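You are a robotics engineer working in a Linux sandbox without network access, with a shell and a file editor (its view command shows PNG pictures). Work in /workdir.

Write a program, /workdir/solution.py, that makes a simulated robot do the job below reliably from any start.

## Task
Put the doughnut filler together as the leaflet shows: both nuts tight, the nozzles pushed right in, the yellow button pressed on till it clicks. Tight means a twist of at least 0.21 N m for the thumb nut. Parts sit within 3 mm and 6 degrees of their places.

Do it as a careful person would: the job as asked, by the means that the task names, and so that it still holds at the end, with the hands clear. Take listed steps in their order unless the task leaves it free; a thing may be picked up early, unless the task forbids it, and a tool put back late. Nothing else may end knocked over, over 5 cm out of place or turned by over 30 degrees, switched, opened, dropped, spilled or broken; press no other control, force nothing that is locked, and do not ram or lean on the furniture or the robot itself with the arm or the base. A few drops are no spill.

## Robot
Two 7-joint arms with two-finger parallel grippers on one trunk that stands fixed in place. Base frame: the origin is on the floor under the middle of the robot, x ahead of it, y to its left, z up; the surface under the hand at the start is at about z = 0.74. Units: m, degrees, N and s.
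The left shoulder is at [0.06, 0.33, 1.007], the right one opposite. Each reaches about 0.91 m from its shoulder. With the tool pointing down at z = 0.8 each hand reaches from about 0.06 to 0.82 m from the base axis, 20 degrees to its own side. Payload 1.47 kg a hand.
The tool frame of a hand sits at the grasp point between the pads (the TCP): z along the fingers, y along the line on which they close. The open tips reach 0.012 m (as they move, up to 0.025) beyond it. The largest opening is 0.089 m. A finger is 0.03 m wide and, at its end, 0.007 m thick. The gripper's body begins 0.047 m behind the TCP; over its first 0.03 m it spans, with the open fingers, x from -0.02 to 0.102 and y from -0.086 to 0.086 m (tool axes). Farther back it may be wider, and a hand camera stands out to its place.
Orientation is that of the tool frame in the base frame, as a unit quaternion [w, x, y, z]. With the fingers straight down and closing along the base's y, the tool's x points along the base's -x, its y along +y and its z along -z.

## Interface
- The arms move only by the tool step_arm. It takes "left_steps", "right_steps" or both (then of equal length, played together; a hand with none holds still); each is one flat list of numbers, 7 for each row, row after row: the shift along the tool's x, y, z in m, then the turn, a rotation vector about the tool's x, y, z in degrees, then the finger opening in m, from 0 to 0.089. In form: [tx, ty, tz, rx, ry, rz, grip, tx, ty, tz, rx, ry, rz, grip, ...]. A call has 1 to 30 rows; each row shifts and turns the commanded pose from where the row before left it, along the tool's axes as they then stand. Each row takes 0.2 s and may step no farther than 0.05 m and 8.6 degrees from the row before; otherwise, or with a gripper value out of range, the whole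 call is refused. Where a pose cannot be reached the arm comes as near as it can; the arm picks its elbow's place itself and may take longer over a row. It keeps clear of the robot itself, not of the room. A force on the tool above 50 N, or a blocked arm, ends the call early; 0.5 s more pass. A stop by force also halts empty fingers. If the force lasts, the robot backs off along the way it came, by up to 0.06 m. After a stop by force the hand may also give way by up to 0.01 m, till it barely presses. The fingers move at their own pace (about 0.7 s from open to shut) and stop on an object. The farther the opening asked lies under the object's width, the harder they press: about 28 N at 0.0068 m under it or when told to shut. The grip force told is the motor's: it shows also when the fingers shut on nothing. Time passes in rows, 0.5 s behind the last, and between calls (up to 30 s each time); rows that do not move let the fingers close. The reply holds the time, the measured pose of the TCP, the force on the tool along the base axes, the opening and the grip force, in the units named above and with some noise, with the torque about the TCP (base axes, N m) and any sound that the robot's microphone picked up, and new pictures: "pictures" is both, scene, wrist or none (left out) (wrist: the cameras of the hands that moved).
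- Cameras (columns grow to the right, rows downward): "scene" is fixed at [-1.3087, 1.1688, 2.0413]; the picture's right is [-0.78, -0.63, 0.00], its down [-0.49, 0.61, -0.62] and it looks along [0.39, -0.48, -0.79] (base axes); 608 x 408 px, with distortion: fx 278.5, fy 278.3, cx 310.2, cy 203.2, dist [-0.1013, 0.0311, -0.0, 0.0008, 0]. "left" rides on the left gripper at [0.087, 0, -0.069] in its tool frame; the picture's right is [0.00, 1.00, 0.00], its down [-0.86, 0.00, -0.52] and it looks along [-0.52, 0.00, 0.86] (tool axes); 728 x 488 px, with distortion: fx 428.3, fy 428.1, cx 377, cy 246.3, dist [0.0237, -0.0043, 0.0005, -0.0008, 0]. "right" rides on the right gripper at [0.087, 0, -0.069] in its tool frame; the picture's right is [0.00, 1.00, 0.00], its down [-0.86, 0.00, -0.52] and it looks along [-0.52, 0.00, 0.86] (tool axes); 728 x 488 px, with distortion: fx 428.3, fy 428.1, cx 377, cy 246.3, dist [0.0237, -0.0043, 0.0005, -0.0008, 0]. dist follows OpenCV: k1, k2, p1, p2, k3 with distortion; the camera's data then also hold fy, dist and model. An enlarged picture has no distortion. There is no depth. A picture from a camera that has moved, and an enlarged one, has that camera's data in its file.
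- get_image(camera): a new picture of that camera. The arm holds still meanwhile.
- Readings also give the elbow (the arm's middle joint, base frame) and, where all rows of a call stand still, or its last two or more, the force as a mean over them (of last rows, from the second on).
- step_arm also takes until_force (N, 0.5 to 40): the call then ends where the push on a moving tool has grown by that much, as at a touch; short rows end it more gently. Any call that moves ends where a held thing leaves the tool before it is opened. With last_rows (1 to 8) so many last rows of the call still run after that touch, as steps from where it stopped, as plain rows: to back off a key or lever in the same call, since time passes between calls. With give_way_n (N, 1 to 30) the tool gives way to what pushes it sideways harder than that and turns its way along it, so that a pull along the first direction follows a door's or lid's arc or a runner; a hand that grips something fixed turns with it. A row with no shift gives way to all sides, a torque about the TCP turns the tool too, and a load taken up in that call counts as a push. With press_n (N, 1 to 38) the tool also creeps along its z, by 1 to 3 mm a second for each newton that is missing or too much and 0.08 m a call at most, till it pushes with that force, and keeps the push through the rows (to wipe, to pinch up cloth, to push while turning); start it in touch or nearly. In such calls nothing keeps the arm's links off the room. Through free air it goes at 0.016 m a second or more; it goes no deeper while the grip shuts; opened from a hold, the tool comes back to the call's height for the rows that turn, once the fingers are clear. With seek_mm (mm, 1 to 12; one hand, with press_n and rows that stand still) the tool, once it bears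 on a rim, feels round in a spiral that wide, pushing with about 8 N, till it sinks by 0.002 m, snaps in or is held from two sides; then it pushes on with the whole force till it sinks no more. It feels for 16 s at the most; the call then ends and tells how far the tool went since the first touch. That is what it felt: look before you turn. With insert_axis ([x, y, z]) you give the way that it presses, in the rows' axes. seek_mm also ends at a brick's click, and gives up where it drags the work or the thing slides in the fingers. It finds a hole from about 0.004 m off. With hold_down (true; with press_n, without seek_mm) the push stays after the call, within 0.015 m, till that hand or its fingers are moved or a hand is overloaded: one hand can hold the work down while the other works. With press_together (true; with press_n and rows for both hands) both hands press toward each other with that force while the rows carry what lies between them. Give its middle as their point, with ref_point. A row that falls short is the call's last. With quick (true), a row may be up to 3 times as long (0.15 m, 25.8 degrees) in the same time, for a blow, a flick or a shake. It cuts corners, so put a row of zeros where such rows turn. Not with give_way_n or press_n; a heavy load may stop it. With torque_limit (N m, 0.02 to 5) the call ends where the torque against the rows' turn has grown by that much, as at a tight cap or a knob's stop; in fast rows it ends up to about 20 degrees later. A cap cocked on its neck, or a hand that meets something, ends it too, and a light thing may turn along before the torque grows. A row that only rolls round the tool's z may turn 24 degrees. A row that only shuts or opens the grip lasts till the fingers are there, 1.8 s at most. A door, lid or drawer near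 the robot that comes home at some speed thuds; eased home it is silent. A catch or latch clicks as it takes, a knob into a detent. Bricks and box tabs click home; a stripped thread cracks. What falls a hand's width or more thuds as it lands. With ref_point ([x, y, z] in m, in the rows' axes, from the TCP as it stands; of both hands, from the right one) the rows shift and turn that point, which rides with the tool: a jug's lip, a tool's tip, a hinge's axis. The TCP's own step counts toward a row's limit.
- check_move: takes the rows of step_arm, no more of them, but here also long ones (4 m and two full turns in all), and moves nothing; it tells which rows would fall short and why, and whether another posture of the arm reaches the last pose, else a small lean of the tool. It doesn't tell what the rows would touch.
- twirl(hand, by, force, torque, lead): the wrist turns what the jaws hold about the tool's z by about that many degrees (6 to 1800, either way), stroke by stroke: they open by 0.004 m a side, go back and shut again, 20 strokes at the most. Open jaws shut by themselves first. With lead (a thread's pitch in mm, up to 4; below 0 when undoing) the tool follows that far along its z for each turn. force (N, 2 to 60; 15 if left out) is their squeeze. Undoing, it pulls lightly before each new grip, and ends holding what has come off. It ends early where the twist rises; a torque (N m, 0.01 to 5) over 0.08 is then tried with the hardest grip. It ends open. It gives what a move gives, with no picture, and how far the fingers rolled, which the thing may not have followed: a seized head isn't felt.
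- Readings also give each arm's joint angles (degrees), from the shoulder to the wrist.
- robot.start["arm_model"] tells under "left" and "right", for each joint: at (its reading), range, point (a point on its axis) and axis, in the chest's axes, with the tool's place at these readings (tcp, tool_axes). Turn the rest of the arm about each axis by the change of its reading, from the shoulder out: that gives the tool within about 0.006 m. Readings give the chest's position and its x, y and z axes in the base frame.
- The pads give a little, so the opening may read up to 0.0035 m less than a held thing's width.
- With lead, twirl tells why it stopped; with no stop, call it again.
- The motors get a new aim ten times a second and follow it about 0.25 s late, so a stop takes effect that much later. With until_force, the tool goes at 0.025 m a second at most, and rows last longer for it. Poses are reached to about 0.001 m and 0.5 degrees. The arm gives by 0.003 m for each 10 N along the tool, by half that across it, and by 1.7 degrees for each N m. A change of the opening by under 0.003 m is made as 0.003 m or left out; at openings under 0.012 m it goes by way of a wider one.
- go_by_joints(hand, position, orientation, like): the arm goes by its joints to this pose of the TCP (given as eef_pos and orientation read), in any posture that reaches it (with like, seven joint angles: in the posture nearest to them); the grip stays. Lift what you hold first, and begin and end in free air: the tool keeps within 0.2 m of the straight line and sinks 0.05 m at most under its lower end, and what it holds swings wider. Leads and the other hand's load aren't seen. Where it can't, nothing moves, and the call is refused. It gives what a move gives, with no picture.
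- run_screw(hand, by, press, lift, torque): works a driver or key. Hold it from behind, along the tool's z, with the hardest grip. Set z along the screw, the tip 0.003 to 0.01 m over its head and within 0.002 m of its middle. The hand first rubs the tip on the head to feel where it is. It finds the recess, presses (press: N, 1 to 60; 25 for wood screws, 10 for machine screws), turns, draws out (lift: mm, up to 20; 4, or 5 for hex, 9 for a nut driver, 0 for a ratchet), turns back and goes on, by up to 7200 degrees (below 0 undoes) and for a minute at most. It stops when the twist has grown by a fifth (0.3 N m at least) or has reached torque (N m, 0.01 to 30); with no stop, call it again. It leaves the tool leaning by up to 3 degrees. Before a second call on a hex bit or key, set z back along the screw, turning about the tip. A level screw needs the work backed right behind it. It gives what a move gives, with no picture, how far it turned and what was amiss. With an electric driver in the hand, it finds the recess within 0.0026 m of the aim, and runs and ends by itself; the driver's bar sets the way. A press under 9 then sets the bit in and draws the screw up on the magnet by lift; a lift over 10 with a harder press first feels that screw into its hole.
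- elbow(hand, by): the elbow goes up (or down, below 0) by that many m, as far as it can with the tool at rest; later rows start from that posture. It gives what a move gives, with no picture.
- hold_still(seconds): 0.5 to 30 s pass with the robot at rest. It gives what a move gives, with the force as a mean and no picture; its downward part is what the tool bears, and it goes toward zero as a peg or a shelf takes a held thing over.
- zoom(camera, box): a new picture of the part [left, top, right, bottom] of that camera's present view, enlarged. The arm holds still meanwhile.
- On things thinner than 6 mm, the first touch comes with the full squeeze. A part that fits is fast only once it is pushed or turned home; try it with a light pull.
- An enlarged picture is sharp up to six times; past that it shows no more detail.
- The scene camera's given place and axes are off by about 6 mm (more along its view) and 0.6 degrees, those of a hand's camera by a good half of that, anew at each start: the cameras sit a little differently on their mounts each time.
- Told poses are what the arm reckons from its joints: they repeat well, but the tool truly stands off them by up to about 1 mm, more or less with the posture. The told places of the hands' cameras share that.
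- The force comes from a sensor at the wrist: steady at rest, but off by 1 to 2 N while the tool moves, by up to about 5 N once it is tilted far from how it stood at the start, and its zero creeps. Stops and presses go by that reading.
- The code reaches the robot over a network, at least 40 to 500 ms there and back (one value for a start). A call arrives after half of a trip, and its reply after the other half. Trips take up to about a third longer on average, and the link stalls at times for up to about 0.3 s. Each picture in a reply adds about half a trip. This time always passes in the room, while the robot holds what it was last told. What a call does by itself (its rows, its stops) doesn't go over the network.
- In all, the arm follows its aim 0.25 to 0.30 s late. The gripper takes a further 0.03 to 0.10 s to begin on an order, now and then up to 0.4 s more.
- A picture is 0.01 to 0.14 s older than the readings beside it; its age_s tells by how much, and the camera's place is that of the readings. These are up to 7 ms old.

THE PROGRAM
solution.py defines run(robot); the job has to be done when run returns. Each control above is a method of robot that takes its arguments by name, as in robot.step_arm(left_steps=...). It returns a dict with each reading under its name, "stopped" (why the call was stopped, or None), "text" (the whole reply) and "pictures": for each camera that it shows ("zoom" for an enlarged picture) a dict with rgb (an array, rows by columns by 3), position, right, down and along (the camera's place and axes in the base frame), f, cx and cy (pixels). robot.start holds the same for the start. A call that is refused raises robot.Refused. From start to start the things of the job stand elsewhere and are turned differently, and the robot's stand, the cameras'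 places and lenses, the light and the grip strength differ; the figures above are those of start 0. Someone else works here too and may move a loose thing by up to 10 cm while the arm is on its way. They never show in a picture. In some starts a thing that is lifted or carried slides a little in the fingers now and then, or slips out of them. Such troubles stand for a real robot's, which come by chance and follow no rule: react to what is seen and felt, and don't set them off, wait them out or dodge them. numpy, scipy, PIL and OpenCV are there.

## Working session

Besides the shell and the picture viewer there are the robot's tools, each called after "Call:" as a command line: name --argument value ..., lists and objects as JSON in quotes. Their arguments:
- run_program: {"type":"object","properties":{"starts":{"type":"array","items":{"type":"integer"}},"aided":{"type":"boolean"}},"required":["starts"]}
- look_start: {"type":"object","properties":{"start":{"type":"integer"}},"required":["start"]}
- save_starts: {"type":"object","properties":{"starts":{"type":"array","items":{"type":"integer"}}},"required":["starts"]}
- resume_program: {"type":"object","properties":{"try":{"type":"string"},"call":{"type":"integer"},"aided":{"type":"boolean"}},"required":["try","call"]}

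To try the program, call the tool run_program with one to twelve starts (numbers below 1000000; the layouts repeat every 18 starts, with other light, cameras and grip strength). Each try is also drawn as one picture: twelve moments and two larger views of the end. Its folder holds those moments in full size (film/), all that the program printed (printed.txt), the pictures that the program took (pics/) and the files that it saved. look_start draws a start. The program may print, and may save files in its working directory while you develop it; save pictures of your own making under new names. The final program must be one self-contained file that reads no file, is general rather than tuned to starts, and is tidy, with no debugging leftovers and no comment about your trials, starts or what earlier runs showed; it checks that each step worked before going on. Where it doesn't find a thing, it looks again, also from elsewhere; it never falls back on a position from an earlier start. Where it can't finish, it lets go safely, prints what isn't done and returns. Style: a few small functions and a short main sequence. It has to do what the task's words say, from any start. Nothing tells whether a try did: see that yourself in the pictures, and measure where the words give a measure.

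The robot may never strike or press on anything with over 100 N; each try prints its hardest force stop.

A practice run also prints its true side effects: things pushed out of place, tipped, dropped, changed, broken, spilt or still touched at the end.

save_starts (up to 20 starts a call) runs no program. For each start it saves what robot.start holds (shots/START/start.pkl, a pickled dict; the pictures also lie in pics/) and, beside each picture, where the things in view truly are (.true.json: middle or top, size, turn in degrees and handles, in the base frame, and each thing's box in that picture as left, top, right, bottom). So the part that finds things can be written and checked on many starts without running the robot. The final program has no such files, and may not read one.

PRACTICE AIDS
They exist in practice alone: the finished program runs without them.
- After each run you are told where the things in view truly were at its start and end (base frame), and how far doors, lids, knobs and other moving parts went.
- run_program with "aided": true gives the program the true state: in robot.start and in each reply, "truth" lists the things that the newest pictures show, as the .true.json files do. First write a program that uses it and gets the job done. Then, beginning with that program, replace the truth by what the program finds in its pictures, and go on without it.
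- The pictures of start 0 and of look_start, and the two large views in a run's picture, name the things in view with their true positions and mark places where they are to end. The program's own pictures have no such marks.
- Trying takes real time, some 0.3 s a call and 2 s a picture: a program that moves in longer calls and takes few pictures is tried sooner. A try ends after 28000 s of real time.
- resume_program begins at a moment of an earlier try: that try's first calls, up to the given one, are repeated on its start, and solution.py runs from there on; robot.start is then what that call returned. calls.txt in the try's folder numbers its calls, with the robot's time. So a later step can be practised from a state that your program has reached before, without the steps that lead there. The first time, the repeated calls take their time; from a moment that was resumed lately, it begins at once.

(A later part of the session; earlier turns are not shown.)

Call:
run_program --starts '[200,201,202,203,204,205,206,207,208,209,210,211]'

```text
start 200: the program ran to its end; ended at 1274 s after 428 calls; force stops 0; side effects: none; picture: runs/029_start200/film.png
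truly, at the start (base frame, m): doughnut filler base middle [0.41, -0.022, 0.804], turned -108.0 degrees; drip pan middle [0.265, -0.262, 0.772], turned -92.0 degrees; pump block middle [0.472, 0.281, 0.783], turned -89.0 degrees; red valve middle [0.264, -0.392, 0.775], turned -92.0 degrees; green sleeve middle [0.339, -0.394, 0.778], turned -92.0 degrees; head plate middle [0.376, 0.278, 0.782], turned -89.0 degrees; custard hopper middle [0.494, -0.389, 0.817], turned -92.0 degrees; hopper lid middle [0.499, -0.249, 0.78], turned -92.0 degrees; plunger middle [0.401, -0.346, 0.792], turned -92.0 degrees; filling nozzle middle [0.55, 0.352, 0.779], turned 1.0 degrees; filling nozzle middle [0.553, 0.224, 0.779], turned 1.0 degrees; thumb nut middle [0.344, -0.224, 0.77], turned -92.0 degrees; thumb nut middle [0.342, -0.299, 0.77], turned -92.0 degrees; plunger button middle [0.401, -0.266, 0.776], turned -92.0 degrees; drying board middle [0.392, -0.316, 0.751], turned -92.0 degrees; drying board middle [0.412, 0.279, 0.761], turned -89.0 degrees
truly, at the end (base frame, m): doughnut filler base middle [0.416, -0.045, 0.804], turned -119.0 degrees; drip pan middle [0.38, -0.026, 0.778], turned 62.0 degrees; pump block middle [0.45, -0.064, 0.821], turned -119.0 degrees; red valve middle [0.467, -0.035, 0.839], turned -58.0 degrees; green sleeve middle [0.431, -0.1, 0.842], turned 49.0 degrees; gasket middle [0.45, -0.064, 0.843], turned -119.0 degrees; head plate middle [0.451, -0.064, 0.857], turned -119.0 degrees; custard hopper middle [0.467, -0.034, 0.924], turned 106.0 degrees; hopper lid middle [0.466, -0.034, 1.007], turned 106.0 degrees; plunger middle [0.431, -0.1, 0.874], turned 141.0 degrees; filling nozzle middle [0.387, -0.066, 0.812], turned -118.0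 degrees; filling nozzle middle [0.418, -0.01, 0.812], turned -118.0 degrees; thumb nut middle [0.488, 0.005, 0.868], turned 152.0 degrees; thumb nut middle [0.413, -0.132, 0.868], turned 111.0 degrees; plunger button middle [0.431, -0.1, 0.925], turned 108.0 degrees; checked napkin middle [0.342, 0.533, 0.758], its own corners [[0.419, 0.596, 0.741], [0.348, 0.54, 0.741], [0.391, 0.427, 0.741], [0.232, 0.581, 0.741]], 29% lying open
pan: the pan slipped out of the fingers
block: the filler is not where it was
plunger: the plunger does not sit in its place
button: the button is not where it was

start 201: the program ran to its end; ended at 984 s after 346 calls; force stops 0; side effects: none; picture: runs/029_start201/film.png
truly, at the start (base frame, m): doughnut filler base middle [0.597, -0.125, 0.804], turned -179.0 degrees; drip pan middle [0.453, -0.362, 0.772], turned -88.0 degrees; pump block middle [0.653, 0.125, 0.783], turned -84.0 degrees; red valve middle [0.46, -0.492, 0.775], turned -88.0 degrees; green sleeve middle [0.535, -0.489, 0.778], turned -88.0 degrees; gasket middle [0.466, 0.104, 0.771], turned -84.0 degrees; head plate middle [0.558, 0.114, 0.782], turned -84.0 degrees; custard hopper middle [0.689, -0.474, 0.817], turned -88.0 degrees; hopper lid middle [0.685, -0.334, 0.78], turned -88.0 degrees; plunger middle [0.593, -0.437, 0.792], turned -88.0 degrees; filling nozzle middle [0.725, 0.202, 0.779], turned 6.0 degrees; filling nozzle middle [0.739, 0.075, 0.779], turned 6.0 degrees; thumb nut middle [0.529, -0.319, 0.77], turned -88.0 degrees; thumb nut middle [0.532, -0.394, 0.77], turned -88.0 degrees; plunger button middle [0.588, -0.357, 0.776], turned -88.0 degrees; drying board middle [0.582, -0.408, 0.751], turned -88.0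 degrees
truly, at the end (base frame, m): doughnut filler base middle [0.597, -0.125, 0.804], turned -179.0 degrees; drip pan middle [0.596, -0.085, 0.778], turned -179.0 degrees; pump block middle [0.598, -0.164, 0.821], turned -179.0 degrees; green sleeve middle [0.559, -0.166, 0.842], turned -106.0 degrees; gasket middle [0.598, -0.164, 0.843], turned -179.0 degrees; head plate middle [0.598, -0.164, 0.857], turned -179.0 degrees; custard hopper middle [0.632, -0.164, 0.924], turned 45.0 degrees; hopper lid middle [0.632, -0.163, 1.007], turned -49.0 degrees; plunger middle [0.559, -0.166, 0.874], turned 61.0 degrees; filling nozzle middle [0.566, -0.111, 0.812], turned -178.0 degrees; filling nozzle middle [0.63, -0.11, 0.813], turned -179.0 degrees; thumb nut middle [0.676, -0.163, 0.868], turned -152.0 degrees; thumb nut middle [0.52, -0.167, 0.868], turned -99.0 degrees; plunger button middle [0.559, -0.166, 0.925], turned 61.0 degrees; drying board middle [0.582, -0.408, 0.751], turned -88.0 degrees; checked napkin middle [0.542, 0.433, 0.758], its own corners [[0.618, 0.496, 0.741], [0.547, 0.44, 0.741], [0.591, 0.327, 0.741], [0.432, 0.481, 0.741]], 29% lying open
lid: the lid is not where it was

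start 202: the program ran to its end; ended at 1392 s after 426 calls; force stops 0; side effects: none; picture: runs/029_start202/film.png
truly, at the start (base frame, m): doughnut filler base middle [0.606, 0.436, 0.804], turned 15.0 degrees; drip pan middle [0.515, 0.199, 0.772], turned -99.0 degrees; pump block middle [0.719, 0.713, 0.783], turned -94.0 degrees; red valve middle [0.498, 0.07, 0.775], turned -99.0 degrees; green sleeve middle [0.572, 0.058, 0.778], turned -99.0 degrees; gasket middle [0.531, 0.726, 0.771], turned -94.0 degrees; head plate middle [0.623, 0.72, 0.782], turned -94.0 degrees; custard hopper middle [0.727, 0.045, 0.817], turned -99.0 degrees; hopper lid middle [0.748, 0.183, 0.78], turned -99.0 degrees; plunger middle [0.639, 0.099, 0.792], turned -99.0 degrees; filling nozzle middle [0.803, 0.776, 0.779], turned -4.0 degrees; filling nozzle middle [0.794, 0.649, 0.779], turned -4.0 degrees; thumb nut middle [0.598, 0.226, 0.77], turned -99.0 degrees; thumb nut middle [0.587, 0.152, 0.77], turned -99.0 degrees; plunger button middle [0.649, 0.178, 0.776], turned -99.0 degrees; drying board middle [0.634, 0.13, 0.751], turned -99.0 degrees
truly, at the end (base frame, m): doughnut filler base middle [0.605, 0.442, 0.804], turned 17.0 degrees; drip pan middle [0.616, 0.404, 0.778], turned 17.0 degrees; pump block middle [0.593, 0.481, 0.821], turned 17.0 degrees; green sleeve middle [0.631, 0.493, 0.842], turned 144.0 degrees; head plate middle [0.592, 0.48, 0.857], turned 17.0 degrees; custard hopper middle [0.56, 0.47, 0.924], turned -27.0 degrees; hopper lid middle [0.56, 0.471, 1.007], turned -88.0 degrees; plunger middle [0.631, 0.493, 0.874], turned -50.0 degrees; filling nozzle middle [0.638, 0.438, 0.812], turned 18.0 degrees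; filling nozzle middle [0.578, 0.42, 0.812], turned 18.0 degrees; thumb nut middle [0.667, 0.503, 0.868], turned 8.0 degrees; plunger button middle [0.631, 0.493, 0.925], turned -74.0 degrees
gasket: the gasket slipped out of the fingers
gasket: the gasket slipped out of the fingers

start 203: the program ran to its end; ended at 1293 s after 407 calls; force stops 0; side effects: none; picture: runs/029_start203/film.png
truly, at the start (base frame, m): doughnut filler base middle [0.695, 0.076, 0.804], turned -104.0 degrees; drip pan middle [0.553, -0.184, 0.772], turned -91.0 degrees; pump block middle [0.749, 0.362, 0.783], turned -93.0 degrees; red valve middle [0.554, -0.314, 0.775], turned -91.0 degrees; green sleeve middle [0.629, -0.315, 0.778], turned -91.0 degrees; gasket middle [0.561, 0.371, 0.771], turned -93.0 degrees; head plate middle [0.653, 0.367, 0.782], turned -93.0 degrees; custard hopper middle [0.784, -0.307, 0.817], turned -91.0 degrees; hopper lid middle [0.786, -0.167, 0.78], turned -91.0 degrees; plunger middle [0.69, -0.266, 0.792], turned -91.0 degrees; filling nozzle middle [0.832, 0.427, 0.779], turned -3.0 degrees; filling nozzle middle [0.825, 0.299, 0.779], turned -3.0 degrees; thumb nut middle [0.631, -0.145, 0.77], turned -91.0 degrees; thumb nut middle [0.63, -0.22, 0.77], turned -91.0 degrees; plunger button middle [0.689, -0.186, 0.776], turned -91.0 degrees; drying board middle [0.68, -0.236, 0.751], turned -91.0 degrees
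truly, at the end (base frame, m): doughnut filler base middle [0.637, 0.085, 0.804], turned -104.0 degrees; drip pan middle [0.598, 0.096, 0.778], turned -105.0 degrees; pump block middle [0.676, 0.076, 0.821], turned -104.0 degrees; red valve middle [0.685, 0.109, 0.839], turned -60.0 degrees; green sleeve middle [0.666, 0.038, 0.842], turned -58.0 degrees; gasket middle [0.675, 0.076, 0.843], turned -104.0 degrees; head plate middle [0.676, 0.076, 0.857], turned -104.0 degrees; custard hopper middle [0.684, 0.109, 0.924], turned -61.0 degrees; hopper lid middle [0.684, 0.108, 1.007], turned -73.0 degrees; plunger middle [0.666, 0.038, 0.874], turned -58.0 degrees; filling nozzle middle [0.615, 0.058, 0.812], turned -102.0 degrees; filling nozzle middle [0.631, 0.12, 0.812], turned -102.0 degrees; thumb nut middle [0.695, 0.151, 0.868], turned -69.0 degrees; thumb nut middle [0.656, 0.0, 0.868], turned -123.0 degrees; plunger button middle [0.666, 0.038, 0.925], turned -75.0 degrees
base: the base slipped out of the fingers

start 204: the program ran to its end; ended at 2101 s after 537 calls; force stops 0; side effects: none; picture: runs/029_start204/film.png
truly, at the start (base frame, m): doughnut filler base middle [0.39, -0.078, 0.804], turned -175.0 degrees; drip pan middle [0.321, -0.331, 0.772], turned -96.0 degrees; pump block middle [0.538, 0.215, 0.783], turned -79.0 degrees; red valve middle [0.31, -0.461, 0.775], turned -96.0 degrees; green sleeve middle [0.385, -0.469, 0.778], turned -96.0 degrees; gasket middle [0.353, 0.178, 0.771], turned -79.0 degrees; head plate middle [0.444, 0.196, 0.782], turned -79.0 degrees; custard hopper middle [0.54, -0.475, 0.817], turned -96.0 degrees; hopper lid middle [0.555, -0.336, 0.78], turned -96.0 degrees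; plunger middle [0.45, -0.425, 0.792], turned -96.0 degrees; filling nozzle middle [0.602, 0.299, 0.779], turned 11.0 degrees; filling nozzle middle [0.628, 0.174, 0.779], turned 11.0 degrees; thumb nut middle [0.402, -0.3, 0.77], turned -96.0 degrees; thumb nut middle [0.395, -0.374, 0.77], turned -96.0 degrees; plunger button middle [0.456, -0.345, 0.776], turned -96.0 degrees; drying board middle [0.443, -0.394, 0.751], turned -96.0 degrees
truly, at the end (base frame, m): doughnut filler base middle [0.39, -0.078, 0.804], turned -175.0 degrees; drip pan middle [0.386, -0.037, 0.778], turned -175.0 degrees; pump block middle [0.394, -0.117, 0.821], turned -175.0 degrees; head plate middle [0.394, -0.118, 0.857], turned -175.0 degrees; custard hopper middle [0.54, -0.475, 0.817], turned -96.0 degrees; hopper lid middle [0.555, -0.336, 0.78], turned -96.0 degrees; leaflet middle [0.799, 0.177, 0.873], turned -86.0 degrees; drying board middle [0.479, 0.203, 0.761], turned -79.0 degrees; drying board middle [0.443, -0.394, 0.751], turned -96.0 degrees
truly, parts that move: cream mailer left front ear turns from 90 (shut) to 0 (open) degrees: -0 at the start, -0 to -0 on the way, -0 at the end; cream mailer front wall turns from 90 (shut) to 0 (open) degrees: 0 at the start, 0 to 0 on the way, 0 at the end
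gasket: the gasket slipped out of the fingers
gasket: the gasket is not between the fingers
gasket: the gasket is not between the fingers
gasket: the gasket is not between the fingers
plunger: the plunger slipped out of the fingers
plunger: no hand can get at the plunger
plunger: no hand can get at the plunger
plunger: no hand can get at the plunger
plunger: no hand can get at the plunger
plunger: no hand can get at the plunger
Not finished: the plunger could not be dealt with. Still to be fitted: plunger, button, hopper, lid.

start 205: the program ran to its end; ended at 1514 s after 488 calls; force stops 0; side effects: none; picture: runs/029_start205/film.png
truly, at the start (base frame, m): doughnut filler base middle [0.688, 0.062, 0.804], turned -119.0 degrees; drip pan middle [0.559, -0.194, 0.772], turned -86.0 degrees; pump block middle [0.768, 0.364, 0.783], turned -89.0 degrees; red valve middle [0.571, -0.323, 0.775], turned -86.0 degrees; green sleeve middle [0.646, -0.318, 0.778], turned -86.0 degrees; gasket middle [0.58, 0.361, 0.771], turned -89.0 degrees; head plate middle [0.672, 0.362, 0.782], turned -89.0 degrees; custard hopper middle [0.8, -0.297, 0.817], turned -86.0 degrees; hopper lid middle [0.79, -0.158, 0.78], turned -86.0 degrees; plunger middle [0.702, -0.264, 0.792], turned -86.0 degrees; filling nozzle middle [0.849, 0.306, 0.779], turned 1.0 degrees; thumb nut middle [0.634, -0.148, 0.77], turned -86.0 degrees; thumb nut middle [0.639, -0.223, 0.77], turned -86.0 degrees; plunger button middle [0.694, -0.184, 0.776], turned -86.0 degrees
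truly, at the end (base frame, m): doughnut filler base middle [0.629, 0.071, 0.804], turned -120.0 degrees; drip pan middle [0.595, 0.091, 0.778], turned -120.0 degrees; pump block middle [0.664, 0.052, 0.821], turned -120.0 degrees; red valve middle [0.681, 0.082, 0.839], turned -60.0 degrees; green sleeve middle [0.645, 0.016, 0.842], turned 12.0 degrees; gasket middle [0.664, 0.051, 0.843], turned -120.0 degrees; head plate middle [0.664, 0.051, 0.857], turned -120.0 degrees; custard hopper middle [0.681, 0.08, 0.924], turned -78.0 degrees; hopper lid middle [0.681, 0.08, 1.007], turned -76.0 degrees; plunger middle [0.644, 0.016, 0.874], turned 165.0 degrees; filling nozzle middle [0.601, 0.051, 0.812], turned -118.0 degrees; filling nozzle middle [0.633, 0.107, 0.812], turned -118.0 degrees; thumb nut middle [0.703, 0.119, 0.868], turned -69.0 degrees; thumb nut middle [0.625, -0.016, 0.868], turned -57.0 degrees; plunger button middle [0.644, 0.016, 0.925], turned -75.0 degrees

start 206: the program ran to its end; ended at 1677 s after 565 calls; force stops 0; side effects: none; picture: runs/029_start206/film.png
truly, at the start (base frame, m): doughnut filler base middle [0.644, 0.091, 0.804], turned -48.0 degrees; drip pan middle [0.564, -0.162, 0.772], turned -90.0 degrees; pump block middle [0.752, 0.368, 0.783], turned -90.0 degrees; red valve middle [0.567, -0.292, 0.775], turned -90.0 degrees; green sleeve middle [0.642, -0.292, 0.778], turned -90.0 degrees; gasket middle [0.564, 0.368, 0.771], turned -90.0 degrees; head plate middle [0.656, 0.368, 0.782], turned -90.0 degrees; custard hopper middle [0.787, -0.419, 0.781], turned -124.0 degrees; hopper lid middle [0.797, -0.142, 0.78], turned -90.0 degrees; plunger middle [0.702, -0.242, 0.792],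 turned -90.0 degrees; filling nozzle middle [0.832, 0.438, 0.779], turned 0.0 degrees; filling nozzle middle [0.832, 0.31, 0.779], turned 0.0 degrees; thumb nut middle [0.642, -0.122, 0.77], turned -90.0 degrees; thumb nut middle [0.642, -0.197, 0.77], turned -90.0 degrees; plunger button middle [0.7, -0.162, 0.776], turned -90.0 degrees; drying board middle [0.692, -0.212, 0.751], turned -90.0 degrees
truly, at the end (base frame, m): doughnut filler base middle [0.613, 0.091, 0.804], turned -46.0 degrees; drip pan middle [0.585, 0.064, 0.778], turned 134.0 degrees; pump block middle [0.641, 0.118, 0.821], turned -46.0 degrees; red valve middle [0.617, 0.143, 0.839], turned -46.0 degrees; green sleeve middle [0.67, 0.089, 0.842], turned -54.0 degrees; gasket middle [0.641, 0.118, 0.843], turned -46.0 degrees; head plate middle [0.642, 0.119, 0.857], turned -46.0 degrees; custard hopper middle [0.619, 0.143, 0.924], turned -1.0 degrees; hopper lid middle [0.619, 0.144, 1.007], turned -60.0 degrees; plunger middle [0.67, 0.089, 0.874], turned -58.0 degrees; filling nozzle middle [0.625, 0.057, 0.812], turned -44.0 degrees; filling nozzle middle [0.58, 0.104, 0.813], turned -44.0 degrees; thumb nut middle [0.696, 0.063, 0.868], turned -91.0 degrees; plunger button middle [0.67, 0.089, 0.925], turned -73.0 degrees
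plate: the plate slipped out of the fingers
nozzle 1: the nozzle 1 slipped out of the fingers
nozzle 1: the nozzle 1 is not between the fingers
button: the button slipped out of the fingers
hopper: the hopper is not where it was

start 207: the program ran to its end; ended at 1060 s after 323 calls; force stops 0; side effects: none; picture: runs/029_start207/film.png
truly, at the start (base frame, m): doughnut filler base middle [0.536, 0.288, 0.804], turned -155.0 degrees; drip pan middle [0.45, 0.006, 0.772], turned -91.0 degrees; pump block middle [0.634, 0.569, 0.783], turned -91.0 degrees; red valve middle [0.451, -0.124, 0.775], turned -91.0 degrees; green sleeve middle [0.526, -0.126, 0.778], turned -91.0 degrees; gasket middle [0.446, 0.573, 0.771], turned -91.0 degrees; head plate middle [0.538, 0.571, 0.782], turned -91.0 degrees; custard hopper middle [0.681, -0.118, 0.817], turned -91.0 degrees; hopper lid middle [0.683, 0.021, 0.78], turned -91.0 degrees; plunger middle [0.587, -0.077, 0.792], turned -91.0 degrees; filling nozzle middle [0.715, 0.637, 0.779], turned -1.0 degrees; filling nozzle middle [0.713, 0.509, 0.779], turned -1.0 degrees; thumb nut middle [0.529, 0.044, 0.77], turned -91.0 degrees; thumb nut middle [0.528, -0.031, 0.77], turned -91.0 degrees; plunger button middle [0.586, 0.003, 0.776], turned -91.0 degrees; drying board middle [0.577, -0.047, 0.751], turned -91.0 degrees
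truly, at the end (base frame, m): doughnut filler base middle [0.536, 0.288, 0.804], turned -155.0 degrees; drip pan middle [0.52, 0.326, 0.778], turned 25.0 degrees; pump block middle [0.553, 0.252, 0.821], turned -156.0 degrees; green sleeve middle [0.516, 0.235, 0.842], turned 72.0 degrees; head plate middle [0.553, 0.251, 0.857], turned -155.0 degrees; custard hopper middle [0.583, 0.264, 0.924], turned 85.0 degrees; hopper lid middle [0.583, 0.265, 1.007], turned 129.0 degrees; plunger middle [0.517, 0.235, 0.874], turned -170.0 degrees; filling nozzle middle [0.502, 0.288, 0.812], turned -155.0 degrees; filling nozzle middle [0.56, 0.314, 0.812], turned -155.0 degrees; thumb nut middle [0.624, 0.284, 0.868], turned -99.0 degrees; thumb nut middle [0.482, 0.219, 0.868], turned -176.0 degrees; plunger button middle [0.517, 0.235, 0.925], turned -170.0 degrees

start 208: the program ran to its end; ended at 2391 s after 393 calls; force stops 0; side effects: none; picture: runs/029_start208/film.png
truly, at the start (base frame, m): doughnut filler base middle [0.636, -0.009, 0.804], turned -79.0 degrees; drip pan middle [0.553, -0.294, 0.772], turned -77.0 degrees; pump block middle [0.724, 0.277, 0.783], turned -91.0 degrees; red valve middle [0.584, -0.42, 0.775], turned -77.0 degrees; green sleeve middle [0.657, -0.404, 0.778], turned -77.0 degrees; gasket middle [0.536, 0.279, 0.771], turned -91.0 degrees; head plate middle [0.628, 0.278, 0.782], turned -91.0 degrees; custard hopper middle [0.747, -0.452, 0.813], turned 91.0 degrees; hopper lid middle [0.776, -0.224, 0.78], turned -77.0 degrees; plunger middle [0.705, -0.342, 0.792], turned -77.0 degrees; filling nozzle middle [0.805, 0.345, 0.779], turned -1.0 degrees; filling nozzle middle [0.803, 0.217,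 0.779], turned -1.0 degrees; thumb nut middle [0.62, -0.238, 0.77], turned -77.0 degrees; thumb nut middle [0.637, -0.311, 0.77], turned -77.0 degrees; plunger button middle [0.686, -0.265, 0.776], turned -77.0 degrees; drying board middle [0.664, 0.278, 0.761], turned -91.0 degrees
truly, at the end (base frame, m): doughnut filler base middle [0.637, -0.009, 0.804], turned -79.0 degrees; drip pan middle [0.597, -0.017, 0.778], turned 101.0 degrees; pump block middle [0.676, 0.0, 0.821], turned -79.0 degrees; red valve middle [0.669, 0.033, 0.839], turned -76.0 degrees; green sleeve middle [0.684, -0.04, 0.842], turned 144.0 degrees; gasket middle [0.676, -0.002, 0.844], turned -79.0 degrees; head plate middle [0.676, 0.0, 0.861], turned -78.0 degrees; custard hopper middle [0.747, -0.452, 0.813], turned 91.0 degrees; hopper lid middle [0.776, -0.224, 0.78], turned -77.0 degrees; plunger middle [0.705, -0.342, 0.792], turned -77.0 degrees; filling nozzle middle [0.806, 0.345, 0.779], turned -1.0 degrees; filling nozzle middle [0.804, 0.217, 0.779], turned -1.0 degrees; thumb nut middle [0.661, 0.075, 0.869], turned -127.0 degrees; thumb nut middle [0.691, -0.077, 0.876], turned -130.0 degrees; plunger button middle [0.686, -0.265, 0.776], turned -77.0 degrees; drying board middle [0.689, -0.315, 0.751], turned -77.0 degrees
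pan: the pan slipped out of the fingers
sleeve: the fingers met something on the way to the sleeve
gasket: the gasket slipped out of the fingers
nut 2: the nut 2 did not get tight (None)
nut 2: the nut 2 did not get tight (None)
nut 2: the nut 2 did not get tight (None)
nut 2: the nut 2 did not get tight (None)
nut 2: the nut 2 did not get tight (None)
nut 2: the nut 2 did not get tight (None)
Not finished: the nut 2 could not be dealt with. Still to be fitted: nut 2, nozzle 1, nozzle 2, plunger, button, hopper, lid.

start 209: the program ran to its end; ended at 992 s after 340 calls; force stops 0; side effects: none; picture: runs/029_start209/film.png
truly, at the start (base frame, m): doughnut filler base middle [0.399, 0.001, 0.804], turned 3.0 degrees; drip pan middle [0.323, -0.238, 0.772], turned -97.0 degrees; pump block middle [0.537, 0.262, 0.783], turned -84.0 degrees; gasket middle [0.35, 0.241, 0.771], turned -84.0 degrees; head plate middle [0.442, 0.251, 0.782], turned -84.0 degrees; custard hopper middle [0.539, -0.386, 0.817], turned -97.0 degrees; hopper lid middle [0.556, -0.247, 0.78], turned -97.0 degrees; filling nozzle middle [0.609, 0.34, 0.779], turned 6.0 degrees; filling nozzle middle [0.623, 0.213, 0.779], turned 6.0 degrees; thumb nut middle [0.405, -0.208, 0.77], turned -97.0 degrees; plunger button middle [0.458, -0.255, 0.776], turned -97.0 degrees; drying board middle [0.443, -0.304, 0.751], turned -97.0 degrees; drying board middle [0.478, 0.255, 0.761], turned -84.0 degrees
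truly, at the end (base frame, m): doughnut filler base middle [0.399, 0.002, 0.804], turned 3.0 degrees; drip pan middle [0.402, -0.038, 0.778], turned -177.0 degrees; pump block middle [0.396, 0.042, 0.821], turned 4.0 degrees; red valve middle [0.362, 0.039, 0.839], turned -71.0 degrees; green sleeve middle [0.436, 0.045, 0.842], turned 93.0 degrees; gasket middle [0.396, 0.042, 0.843], turned 4.0 degrees; head plate middle [0.396, 0.043, 0.857], turned 3.0 degrees; custard hopper middle [0.362, 0.041, 0.924], turned -27.0 degrees; hopper lid middle [0.362, 0.041, 1.007], turned 124.0 degrees; plunger middle [0.436, 0.045, 0.874], turned -26.0 degrees; filling nozzle middle [0.432, -0.009, 0.812], turned 4.0 degrees; filling nozzle middle [0.367, -0.014, 0.812], turned 4.0 degrees; thumb nut middle [0.319, 0.038, 0.868], turned -27.0 degrees; thumb nut middle [0.474, 0.047, 0.868], turned -12.0 degrees; plunger button middle [0.436, 0.045, 0.925], turned -71.0 degrees; checked napkin middle [0.392, 0.583, 0.758], its own corners [[0.469, 0.646, 0.741], [0.398, 0.59, 0.741], [0.441, 0.477, 0.741], [0.282, 0.631, 0.741]], 29% lying open
truly, parts that move: cream mailer front wall turns from 90 (shut) to 0 (open) degrees: 0 at the start, 0 to 0 on the way, 0 at the end
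plate: the plate slipped out of the fingers

start 210: the program ran to its end; ended at 1642 s after 460 calls; force stops 0; side effects: none; picture: runs/029_start210/film.png
truly, at the start (base frame, m): doughnut filler base middle [0.547, 0.076, 0.804], turned -115.0 degrees; drip pan middle [0.473, -0.197, 0.772], turned -94.0 degrees; pump block middle [0.669, 0.369, 0.783], turned -89.0 degrees; red valve middle [0.467, -0.327, 0.775], turned -94.0 degrees; green sleeve middle [0.542, -0.332, 0.778], turned -94.0 degrees; gasket middle [0.481, 0.367, 0.771], turned -89.0 degrees; head plate middle [0.573, 0.368, 0.782], turned -89.0 degrees; custard hopper middle [0.697, -0.332, 0.817], turned -94.0 degrees; hopper lid middle [0.707, -0.192, 0.78], turned -94.0 degrees; plunger middle [0.605, -0.286, 0.792], turned -94.0 degrees; filling nozzle middle [0.749, 0.439, 0.779], turned 1.0 degrees; filling nozzle middle [0.75, 0.311, 0.779], turned 1.0 degrees; thumb nut middle [0.553, -0.162, 0.77], turned -94.0 degrees; thumb nut middle [0.548, -0.237, 0.77], turned -94.0 degrees; plunger button middle [0.608, -0.206, 0.776], turned -94.0 degrees; drying board middle [0.597, -0.255, 0.751], turned -94.0 degrees
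truly, at the end (base frame, m): doughnut filler base middle [0.546, 0.076, 0.804], turned -115.0 degrees; drip pan middle [0.511, 0.094, 0.778], turned -115.0 degrees; pump block middle [0.582, 0.059, 0.821], turned -115.0 degrees; green sleeve middle [0.566, 0.023, 0.842], turned -128.0 degrees; head plate middle [0.583, 0.059, 0.857], turned -115.0 degrees; custard hopper middle [0.597, 0.09, 0.924], turned -40.0 degrees; hopper lid middle [0.596, 0.091, 1.007], turned -70.0 degrees; plunger middle [0.566, 0.023, 0.874], turned 96.0 degrees; filling nozzle middle [0.52, 0.052, 0.812], turned -114.0 degrees; thumb nut middle [0.616, 0.13, 0.868], turned 54.0 degrees; thumb nut middle [0.55, -0.012, 0.868], turned 153.0 degrees; plunger button middle [0.566, 0.023, 0.925], turned 36.0 degrees
lid: the filler is not where it was

start 211: the program ran to its end; ended at 925 s after 320 calls; force stops 0; side effects: none; picture: runs/029_start211/film.png
truly, at the start (base frame, m): doughnut filler base middle [0.451, -0.006, 0.804], turned -89.0 degrees; drip pan middle [0.288, -0.245, 0.772], turned -91.0 degrees; pump block middle [0.56, 0.329, 0.783], turned -91.0 degrees; green sleeve middle [0.364, -0.377, 0.778], turned -91.0 degrees; gasket middle [0.372, 0.332, 0.771], turned -91.0 degrees; head plate middle [0.464, 0.331, 0.782], turned -91.0 degrees; custard hopper middle [0.519, -0.37, 0.817], turned -91.0 degrees; hopper lid middle [0.522, -0.23, 0.78], turned -91.0 degrees; plunger middle [0.425, -0.328, 0.792], turned -91.0 degrees; filling nozzle middle [0.641, 0.397, 0.779], turned -1.0 degrees; filling nozzle middle [0.639, 0.27, 0.779], turned -1.0 degrees; thumb nut middle [0.367, -0.207, 0.77], turned -91.0 degrees; plunger button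 middle [0.424, -0.248, 0.776], turned -91.0 degrees; drying board middle [0.415, -0.298, 0.751], turned -91.0 degrees; drying board middle [0.5, 0.33, 0.761], turned -91.0 degrees
truly, at the end (base frame, m): doughnut filler base middle [0.451, -0.006, 0.804], turned -89.0 degrees; drip pan middle [0.411, -0.006, 0.778], turned 91.0 degrees; pump block middle [0.49, -0.005, 0.821], turned -89.0 degrees; red valve middle [0.489, 0.029, 0.839], turned -14.0 degrees; green sleeve middle [0.492, -0.045, 0.842], turned -90.0 degrees; gasket middle [0.49, -0.005, 0.843], turned -88.0 degrees; head plate middle [0.49, -0.005, 0.857], turned -89.0 degrees; custard hopper middle [0.489, 0.029, 0.924], turned 31.0 degrees; hopper lid middle [0.489, 0.029, 1.007], turned 31.0 degrees; plunger middle [0.492, -0.045, 0.874], turned 61.0 degrees; filling nozzle middle [0.437, -0.038, 0.812], turned -89.0 degrees; filling nozzle middle [0.436, 0.025, 0.812], turned -88.0 degrees; thumb nut middle [0.489, 0.073, 0.868], turned -172.0 degrees; thumb nut middle [0.492, -0.083, 0.868], turned -45.0 degrees; plunger button middle [0.492, -0.045, 0.925], turned -13.0 degrees; checked napkin middle [0.392, 0.583, 0.758], its own corners [[0.469, 0.646, 0.741], [0.398, 0.59, 0.741], [0.441, 0.477, 0.741], [0.282, 0.631, 0.741]], 29% lying open
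```

```bash
cd /workdir; wc -l src/*.py; ls runs | tail -15; cat dev/pr.sh; cat dev/t.py; cat dev/st.py
```

```text
  191 src/a_geo.py
  177 src/b_parts.py
  287 src/c_vision.py
  165 src/d_arm.py
  281 src/e_survey.py
  210 src/f_plan.py
  496 src/g_task.py
   52 src/z_dev.py
 1859 total
026_start104
027_start102
028_start100
029_start200
029_start201
029_start202
029_start203
029_start204
029_start205
029_start206
029_start207
029_start208
029_start209
029_start210
029_start211
#!/bin/bash
# short form of a run's notes: pr.sh run from to [width]
d=$(ls -d /workdir/runs/$1); f=$d/notes.txt; [ -f $f ] || f=$d/printed.txt
sed -n "/== ${2:-survey}/,/== ${3:-end}/p" $f | grep -vE '^(left|right|chest)[_ ]|^time_s|  find ' | sed -E 's/; the commanded pose[^s]*(still|as far along as the tool got|is now the measured one)?//; s/the force on the tool changed by as much as was asked/FORCE/; s/ now lies on the row.s line, as far along as the tool got//; s/ +/ /g' | cut -c1-${4:-170}
import pickle,time,json,glob,sys,warnings
warnings.simplefilter('ignore')
for f in sorted(glob.glob('/workdir/src/[a-y]_*.py')): exec(open(f).read())
def note(*a): print(*a)
FEAT=[]; FINDS=[]
np.set_printoptions(precision=2,suppress=True,linewidth=200)
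def desc(T): return np.r_[T[:3,3],Rotation.from_matrix(T[:3,:3]).as_euler('ZYX',degrees=True)]
def overlay(view,bodies,sc=2,crop=False,masked=True,others=None):
    im=cv2.resize(view.rgb[:,:,::-1],None,fx=sc,fy=sc,interpolation=cv2.INTER_CUBIC); U=[]
    cs,_=cv2.findContours(cv2.resize(view.open,None,fx=sc,fy=sc,interpolation=cv2.INTER_NEAREST),cv2.RETR_LIST,cv2.CHAIN_APPROX_SIMPLE); cv2.drawContours(im,cs,-1,(255,0,255),1)
    for b in bodies:
        P,m,E=(view if masked else view.unmasked()).probe(b,others or bodies); miss=np.where(E[:,np.abs(OFFSETS)<0.9].max(1,initial=0)>0.3,0,9)
        for u,d in zip(view.project(P)*sc+(sc-1)/2,miss):
            cv2.circle(im,tuple(int(a) for a in np.round(u)),1 if sc<4 else 2,(0,255,0) if abs(d)<0.9 else (0,0,255),-1); U.append(u)
    if crop and U:
        U=np.array(U); a=np.maximum(U.min(0)-15*sc,0).astype(int); b=(U.max(0)+15*sc).astype(int); im=im[a[1]:b[1],a[0]:b[0]]
    return im[::-1,::-1]
def tile(ims,cols,W=880,H=590,out='/workdir/dev/a.png'):
    o=[]
    for im in ims:
        k=min(W/im.shape[1],H/im.shape[0]); im=cv2.resize(im,(int(im.shape[1]*k),int(im.shape[0]*k)),interpolation=cv2.INTER_AREA); c=np.zeros((H,W,3),np.uint8); c[:im.shape[0],:im.shape[1]]=im; o.append(c)
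    while len(o)%cols: o.append(o[0]*0)
    cv2.imwrite(out,np.vstack([np.hstack(o[i:i+cols]) for i in range(0,len(o),cols)]))
PARTS=make_parts()
def mkview(e,mount=None):
    pic=dict(e['pic']); pic['rgb']=cv2.imread(e['file'])[:,:,::-1] if pic['rgb'] is None else cv2.imdecode(pic['rgb'],1)
    bl=[carry(e['pose']@s.at,s.edges(4.0)[:,:3]) for s in gripper_solids(e['width'])[:8]]
    if e['load']: bl.append(carry(e['pose']@e['hold'],PARTS[e['load']].hull))
    return View(pic,e['mount'].copy() if mount is None else mount,bl)
def loadlog(run):
    d=glob.glob(f'/workdir/runs/{run}/')[0]; L=pickle.load(open(d+'log.pkl','rb'))
    for e,f in zip(L,sorted([f for f in glob.glob(d+'pics/*.png') if '/000_' not in f],key=lambda f:int(f.split('/')[-1].split('_')[0]))): e['file']=f
    return L
class FakeRobot:
    start=pickle.load(open('/workdir/shots/0/start.pkl','rb'))
def replay_survey(run):
    L=loadlog(run); bench=Bench(FakeRobot); A={a.hand:a for a in bench.arms}
    V={a:[mkview(e,a.mount) for e in L if e['boards'][0] is None and e['hand']==a.hand] for a in bench.arms}
    read_survey(bench,V)
    return L,bench,V
def scene_of(e):
    B=[]
    for n,T in e['poses'].items():
        if T is not None: PARTS[n].pose=T; B.append(PARTS[n])
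    return B
def show(run,idx,cols=3,W=660,H=443,names=None,sc=2,crop=False,nxt=1):
    L=loadlog(run); ims=[]
    for i in idx:
        e=L[i]; v=mkview(e); later=L[min(i+nxt,len(L)-1)]
        B=scene_of(later)
        if e['load']: PARTS[e['load']].pose=e['pose']@(later['hold'] if later['load']==e['load'] else e['hold'])
        im=overlay(v,[b for b in B if names is None or b.name in names],sc,crop,others=B).copy()
        cv2.putText(im,str(i),(10,50),0,1.6,(0,255,255),3); ims.append(im)
    tile(ims,cols,W,H)
def show2(run,items,cols=3,W=620,H=520,sc=4,nxt=1):
    """items: (index, names); held parts are drawn unmasked"""
    L=loadlog(run); ims=[]
    for i,names in items:
        e=L[i]; v=mkview(e); later=L[min(i+nxt,len(L)-1)]; B=scene_of(later if nxt else e)
        held=e['load'] in names
        if e['load']: PARTS[e['load']].pose=e['pose']@e['hold']
        im=overlay(v,[b for b in B if b.name in names],sc,True,masked=not held,others=B).copy()
        k=min(W/im.shape[1],H/im.shape[0]); cv2.putText(im,str(i),(10,int(30/k)),0,1/k,(0,255,255),int(2/k)+1); ims.append(im)
    tile(ims,cols,W,H)
exec(open('/workdir/dev/why.py').read().split("if __name__=='__main__':\n  ims")[0])
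def state(run,i):
    L=loadlog(run); e=L[i]; bench=Bench(FakeRobot)
    for n,T in e['poses'].items(): bench.parts[n].pose=T
    for b,T in zip(bench.boards,e['boards']): b.pose=T
    bench.machine=[bench.parts[n] for n in e['machine']]
    bench.keep_out.append(Body([Box(600, 10, z, z + 31) for z in range(0, 310, 31)], bench.boards[0].pose @ pose(20, 200, roll=-25)))
    return L,bench
def stepof(n): return [s for s in STEPS if s.part==n][0]
```

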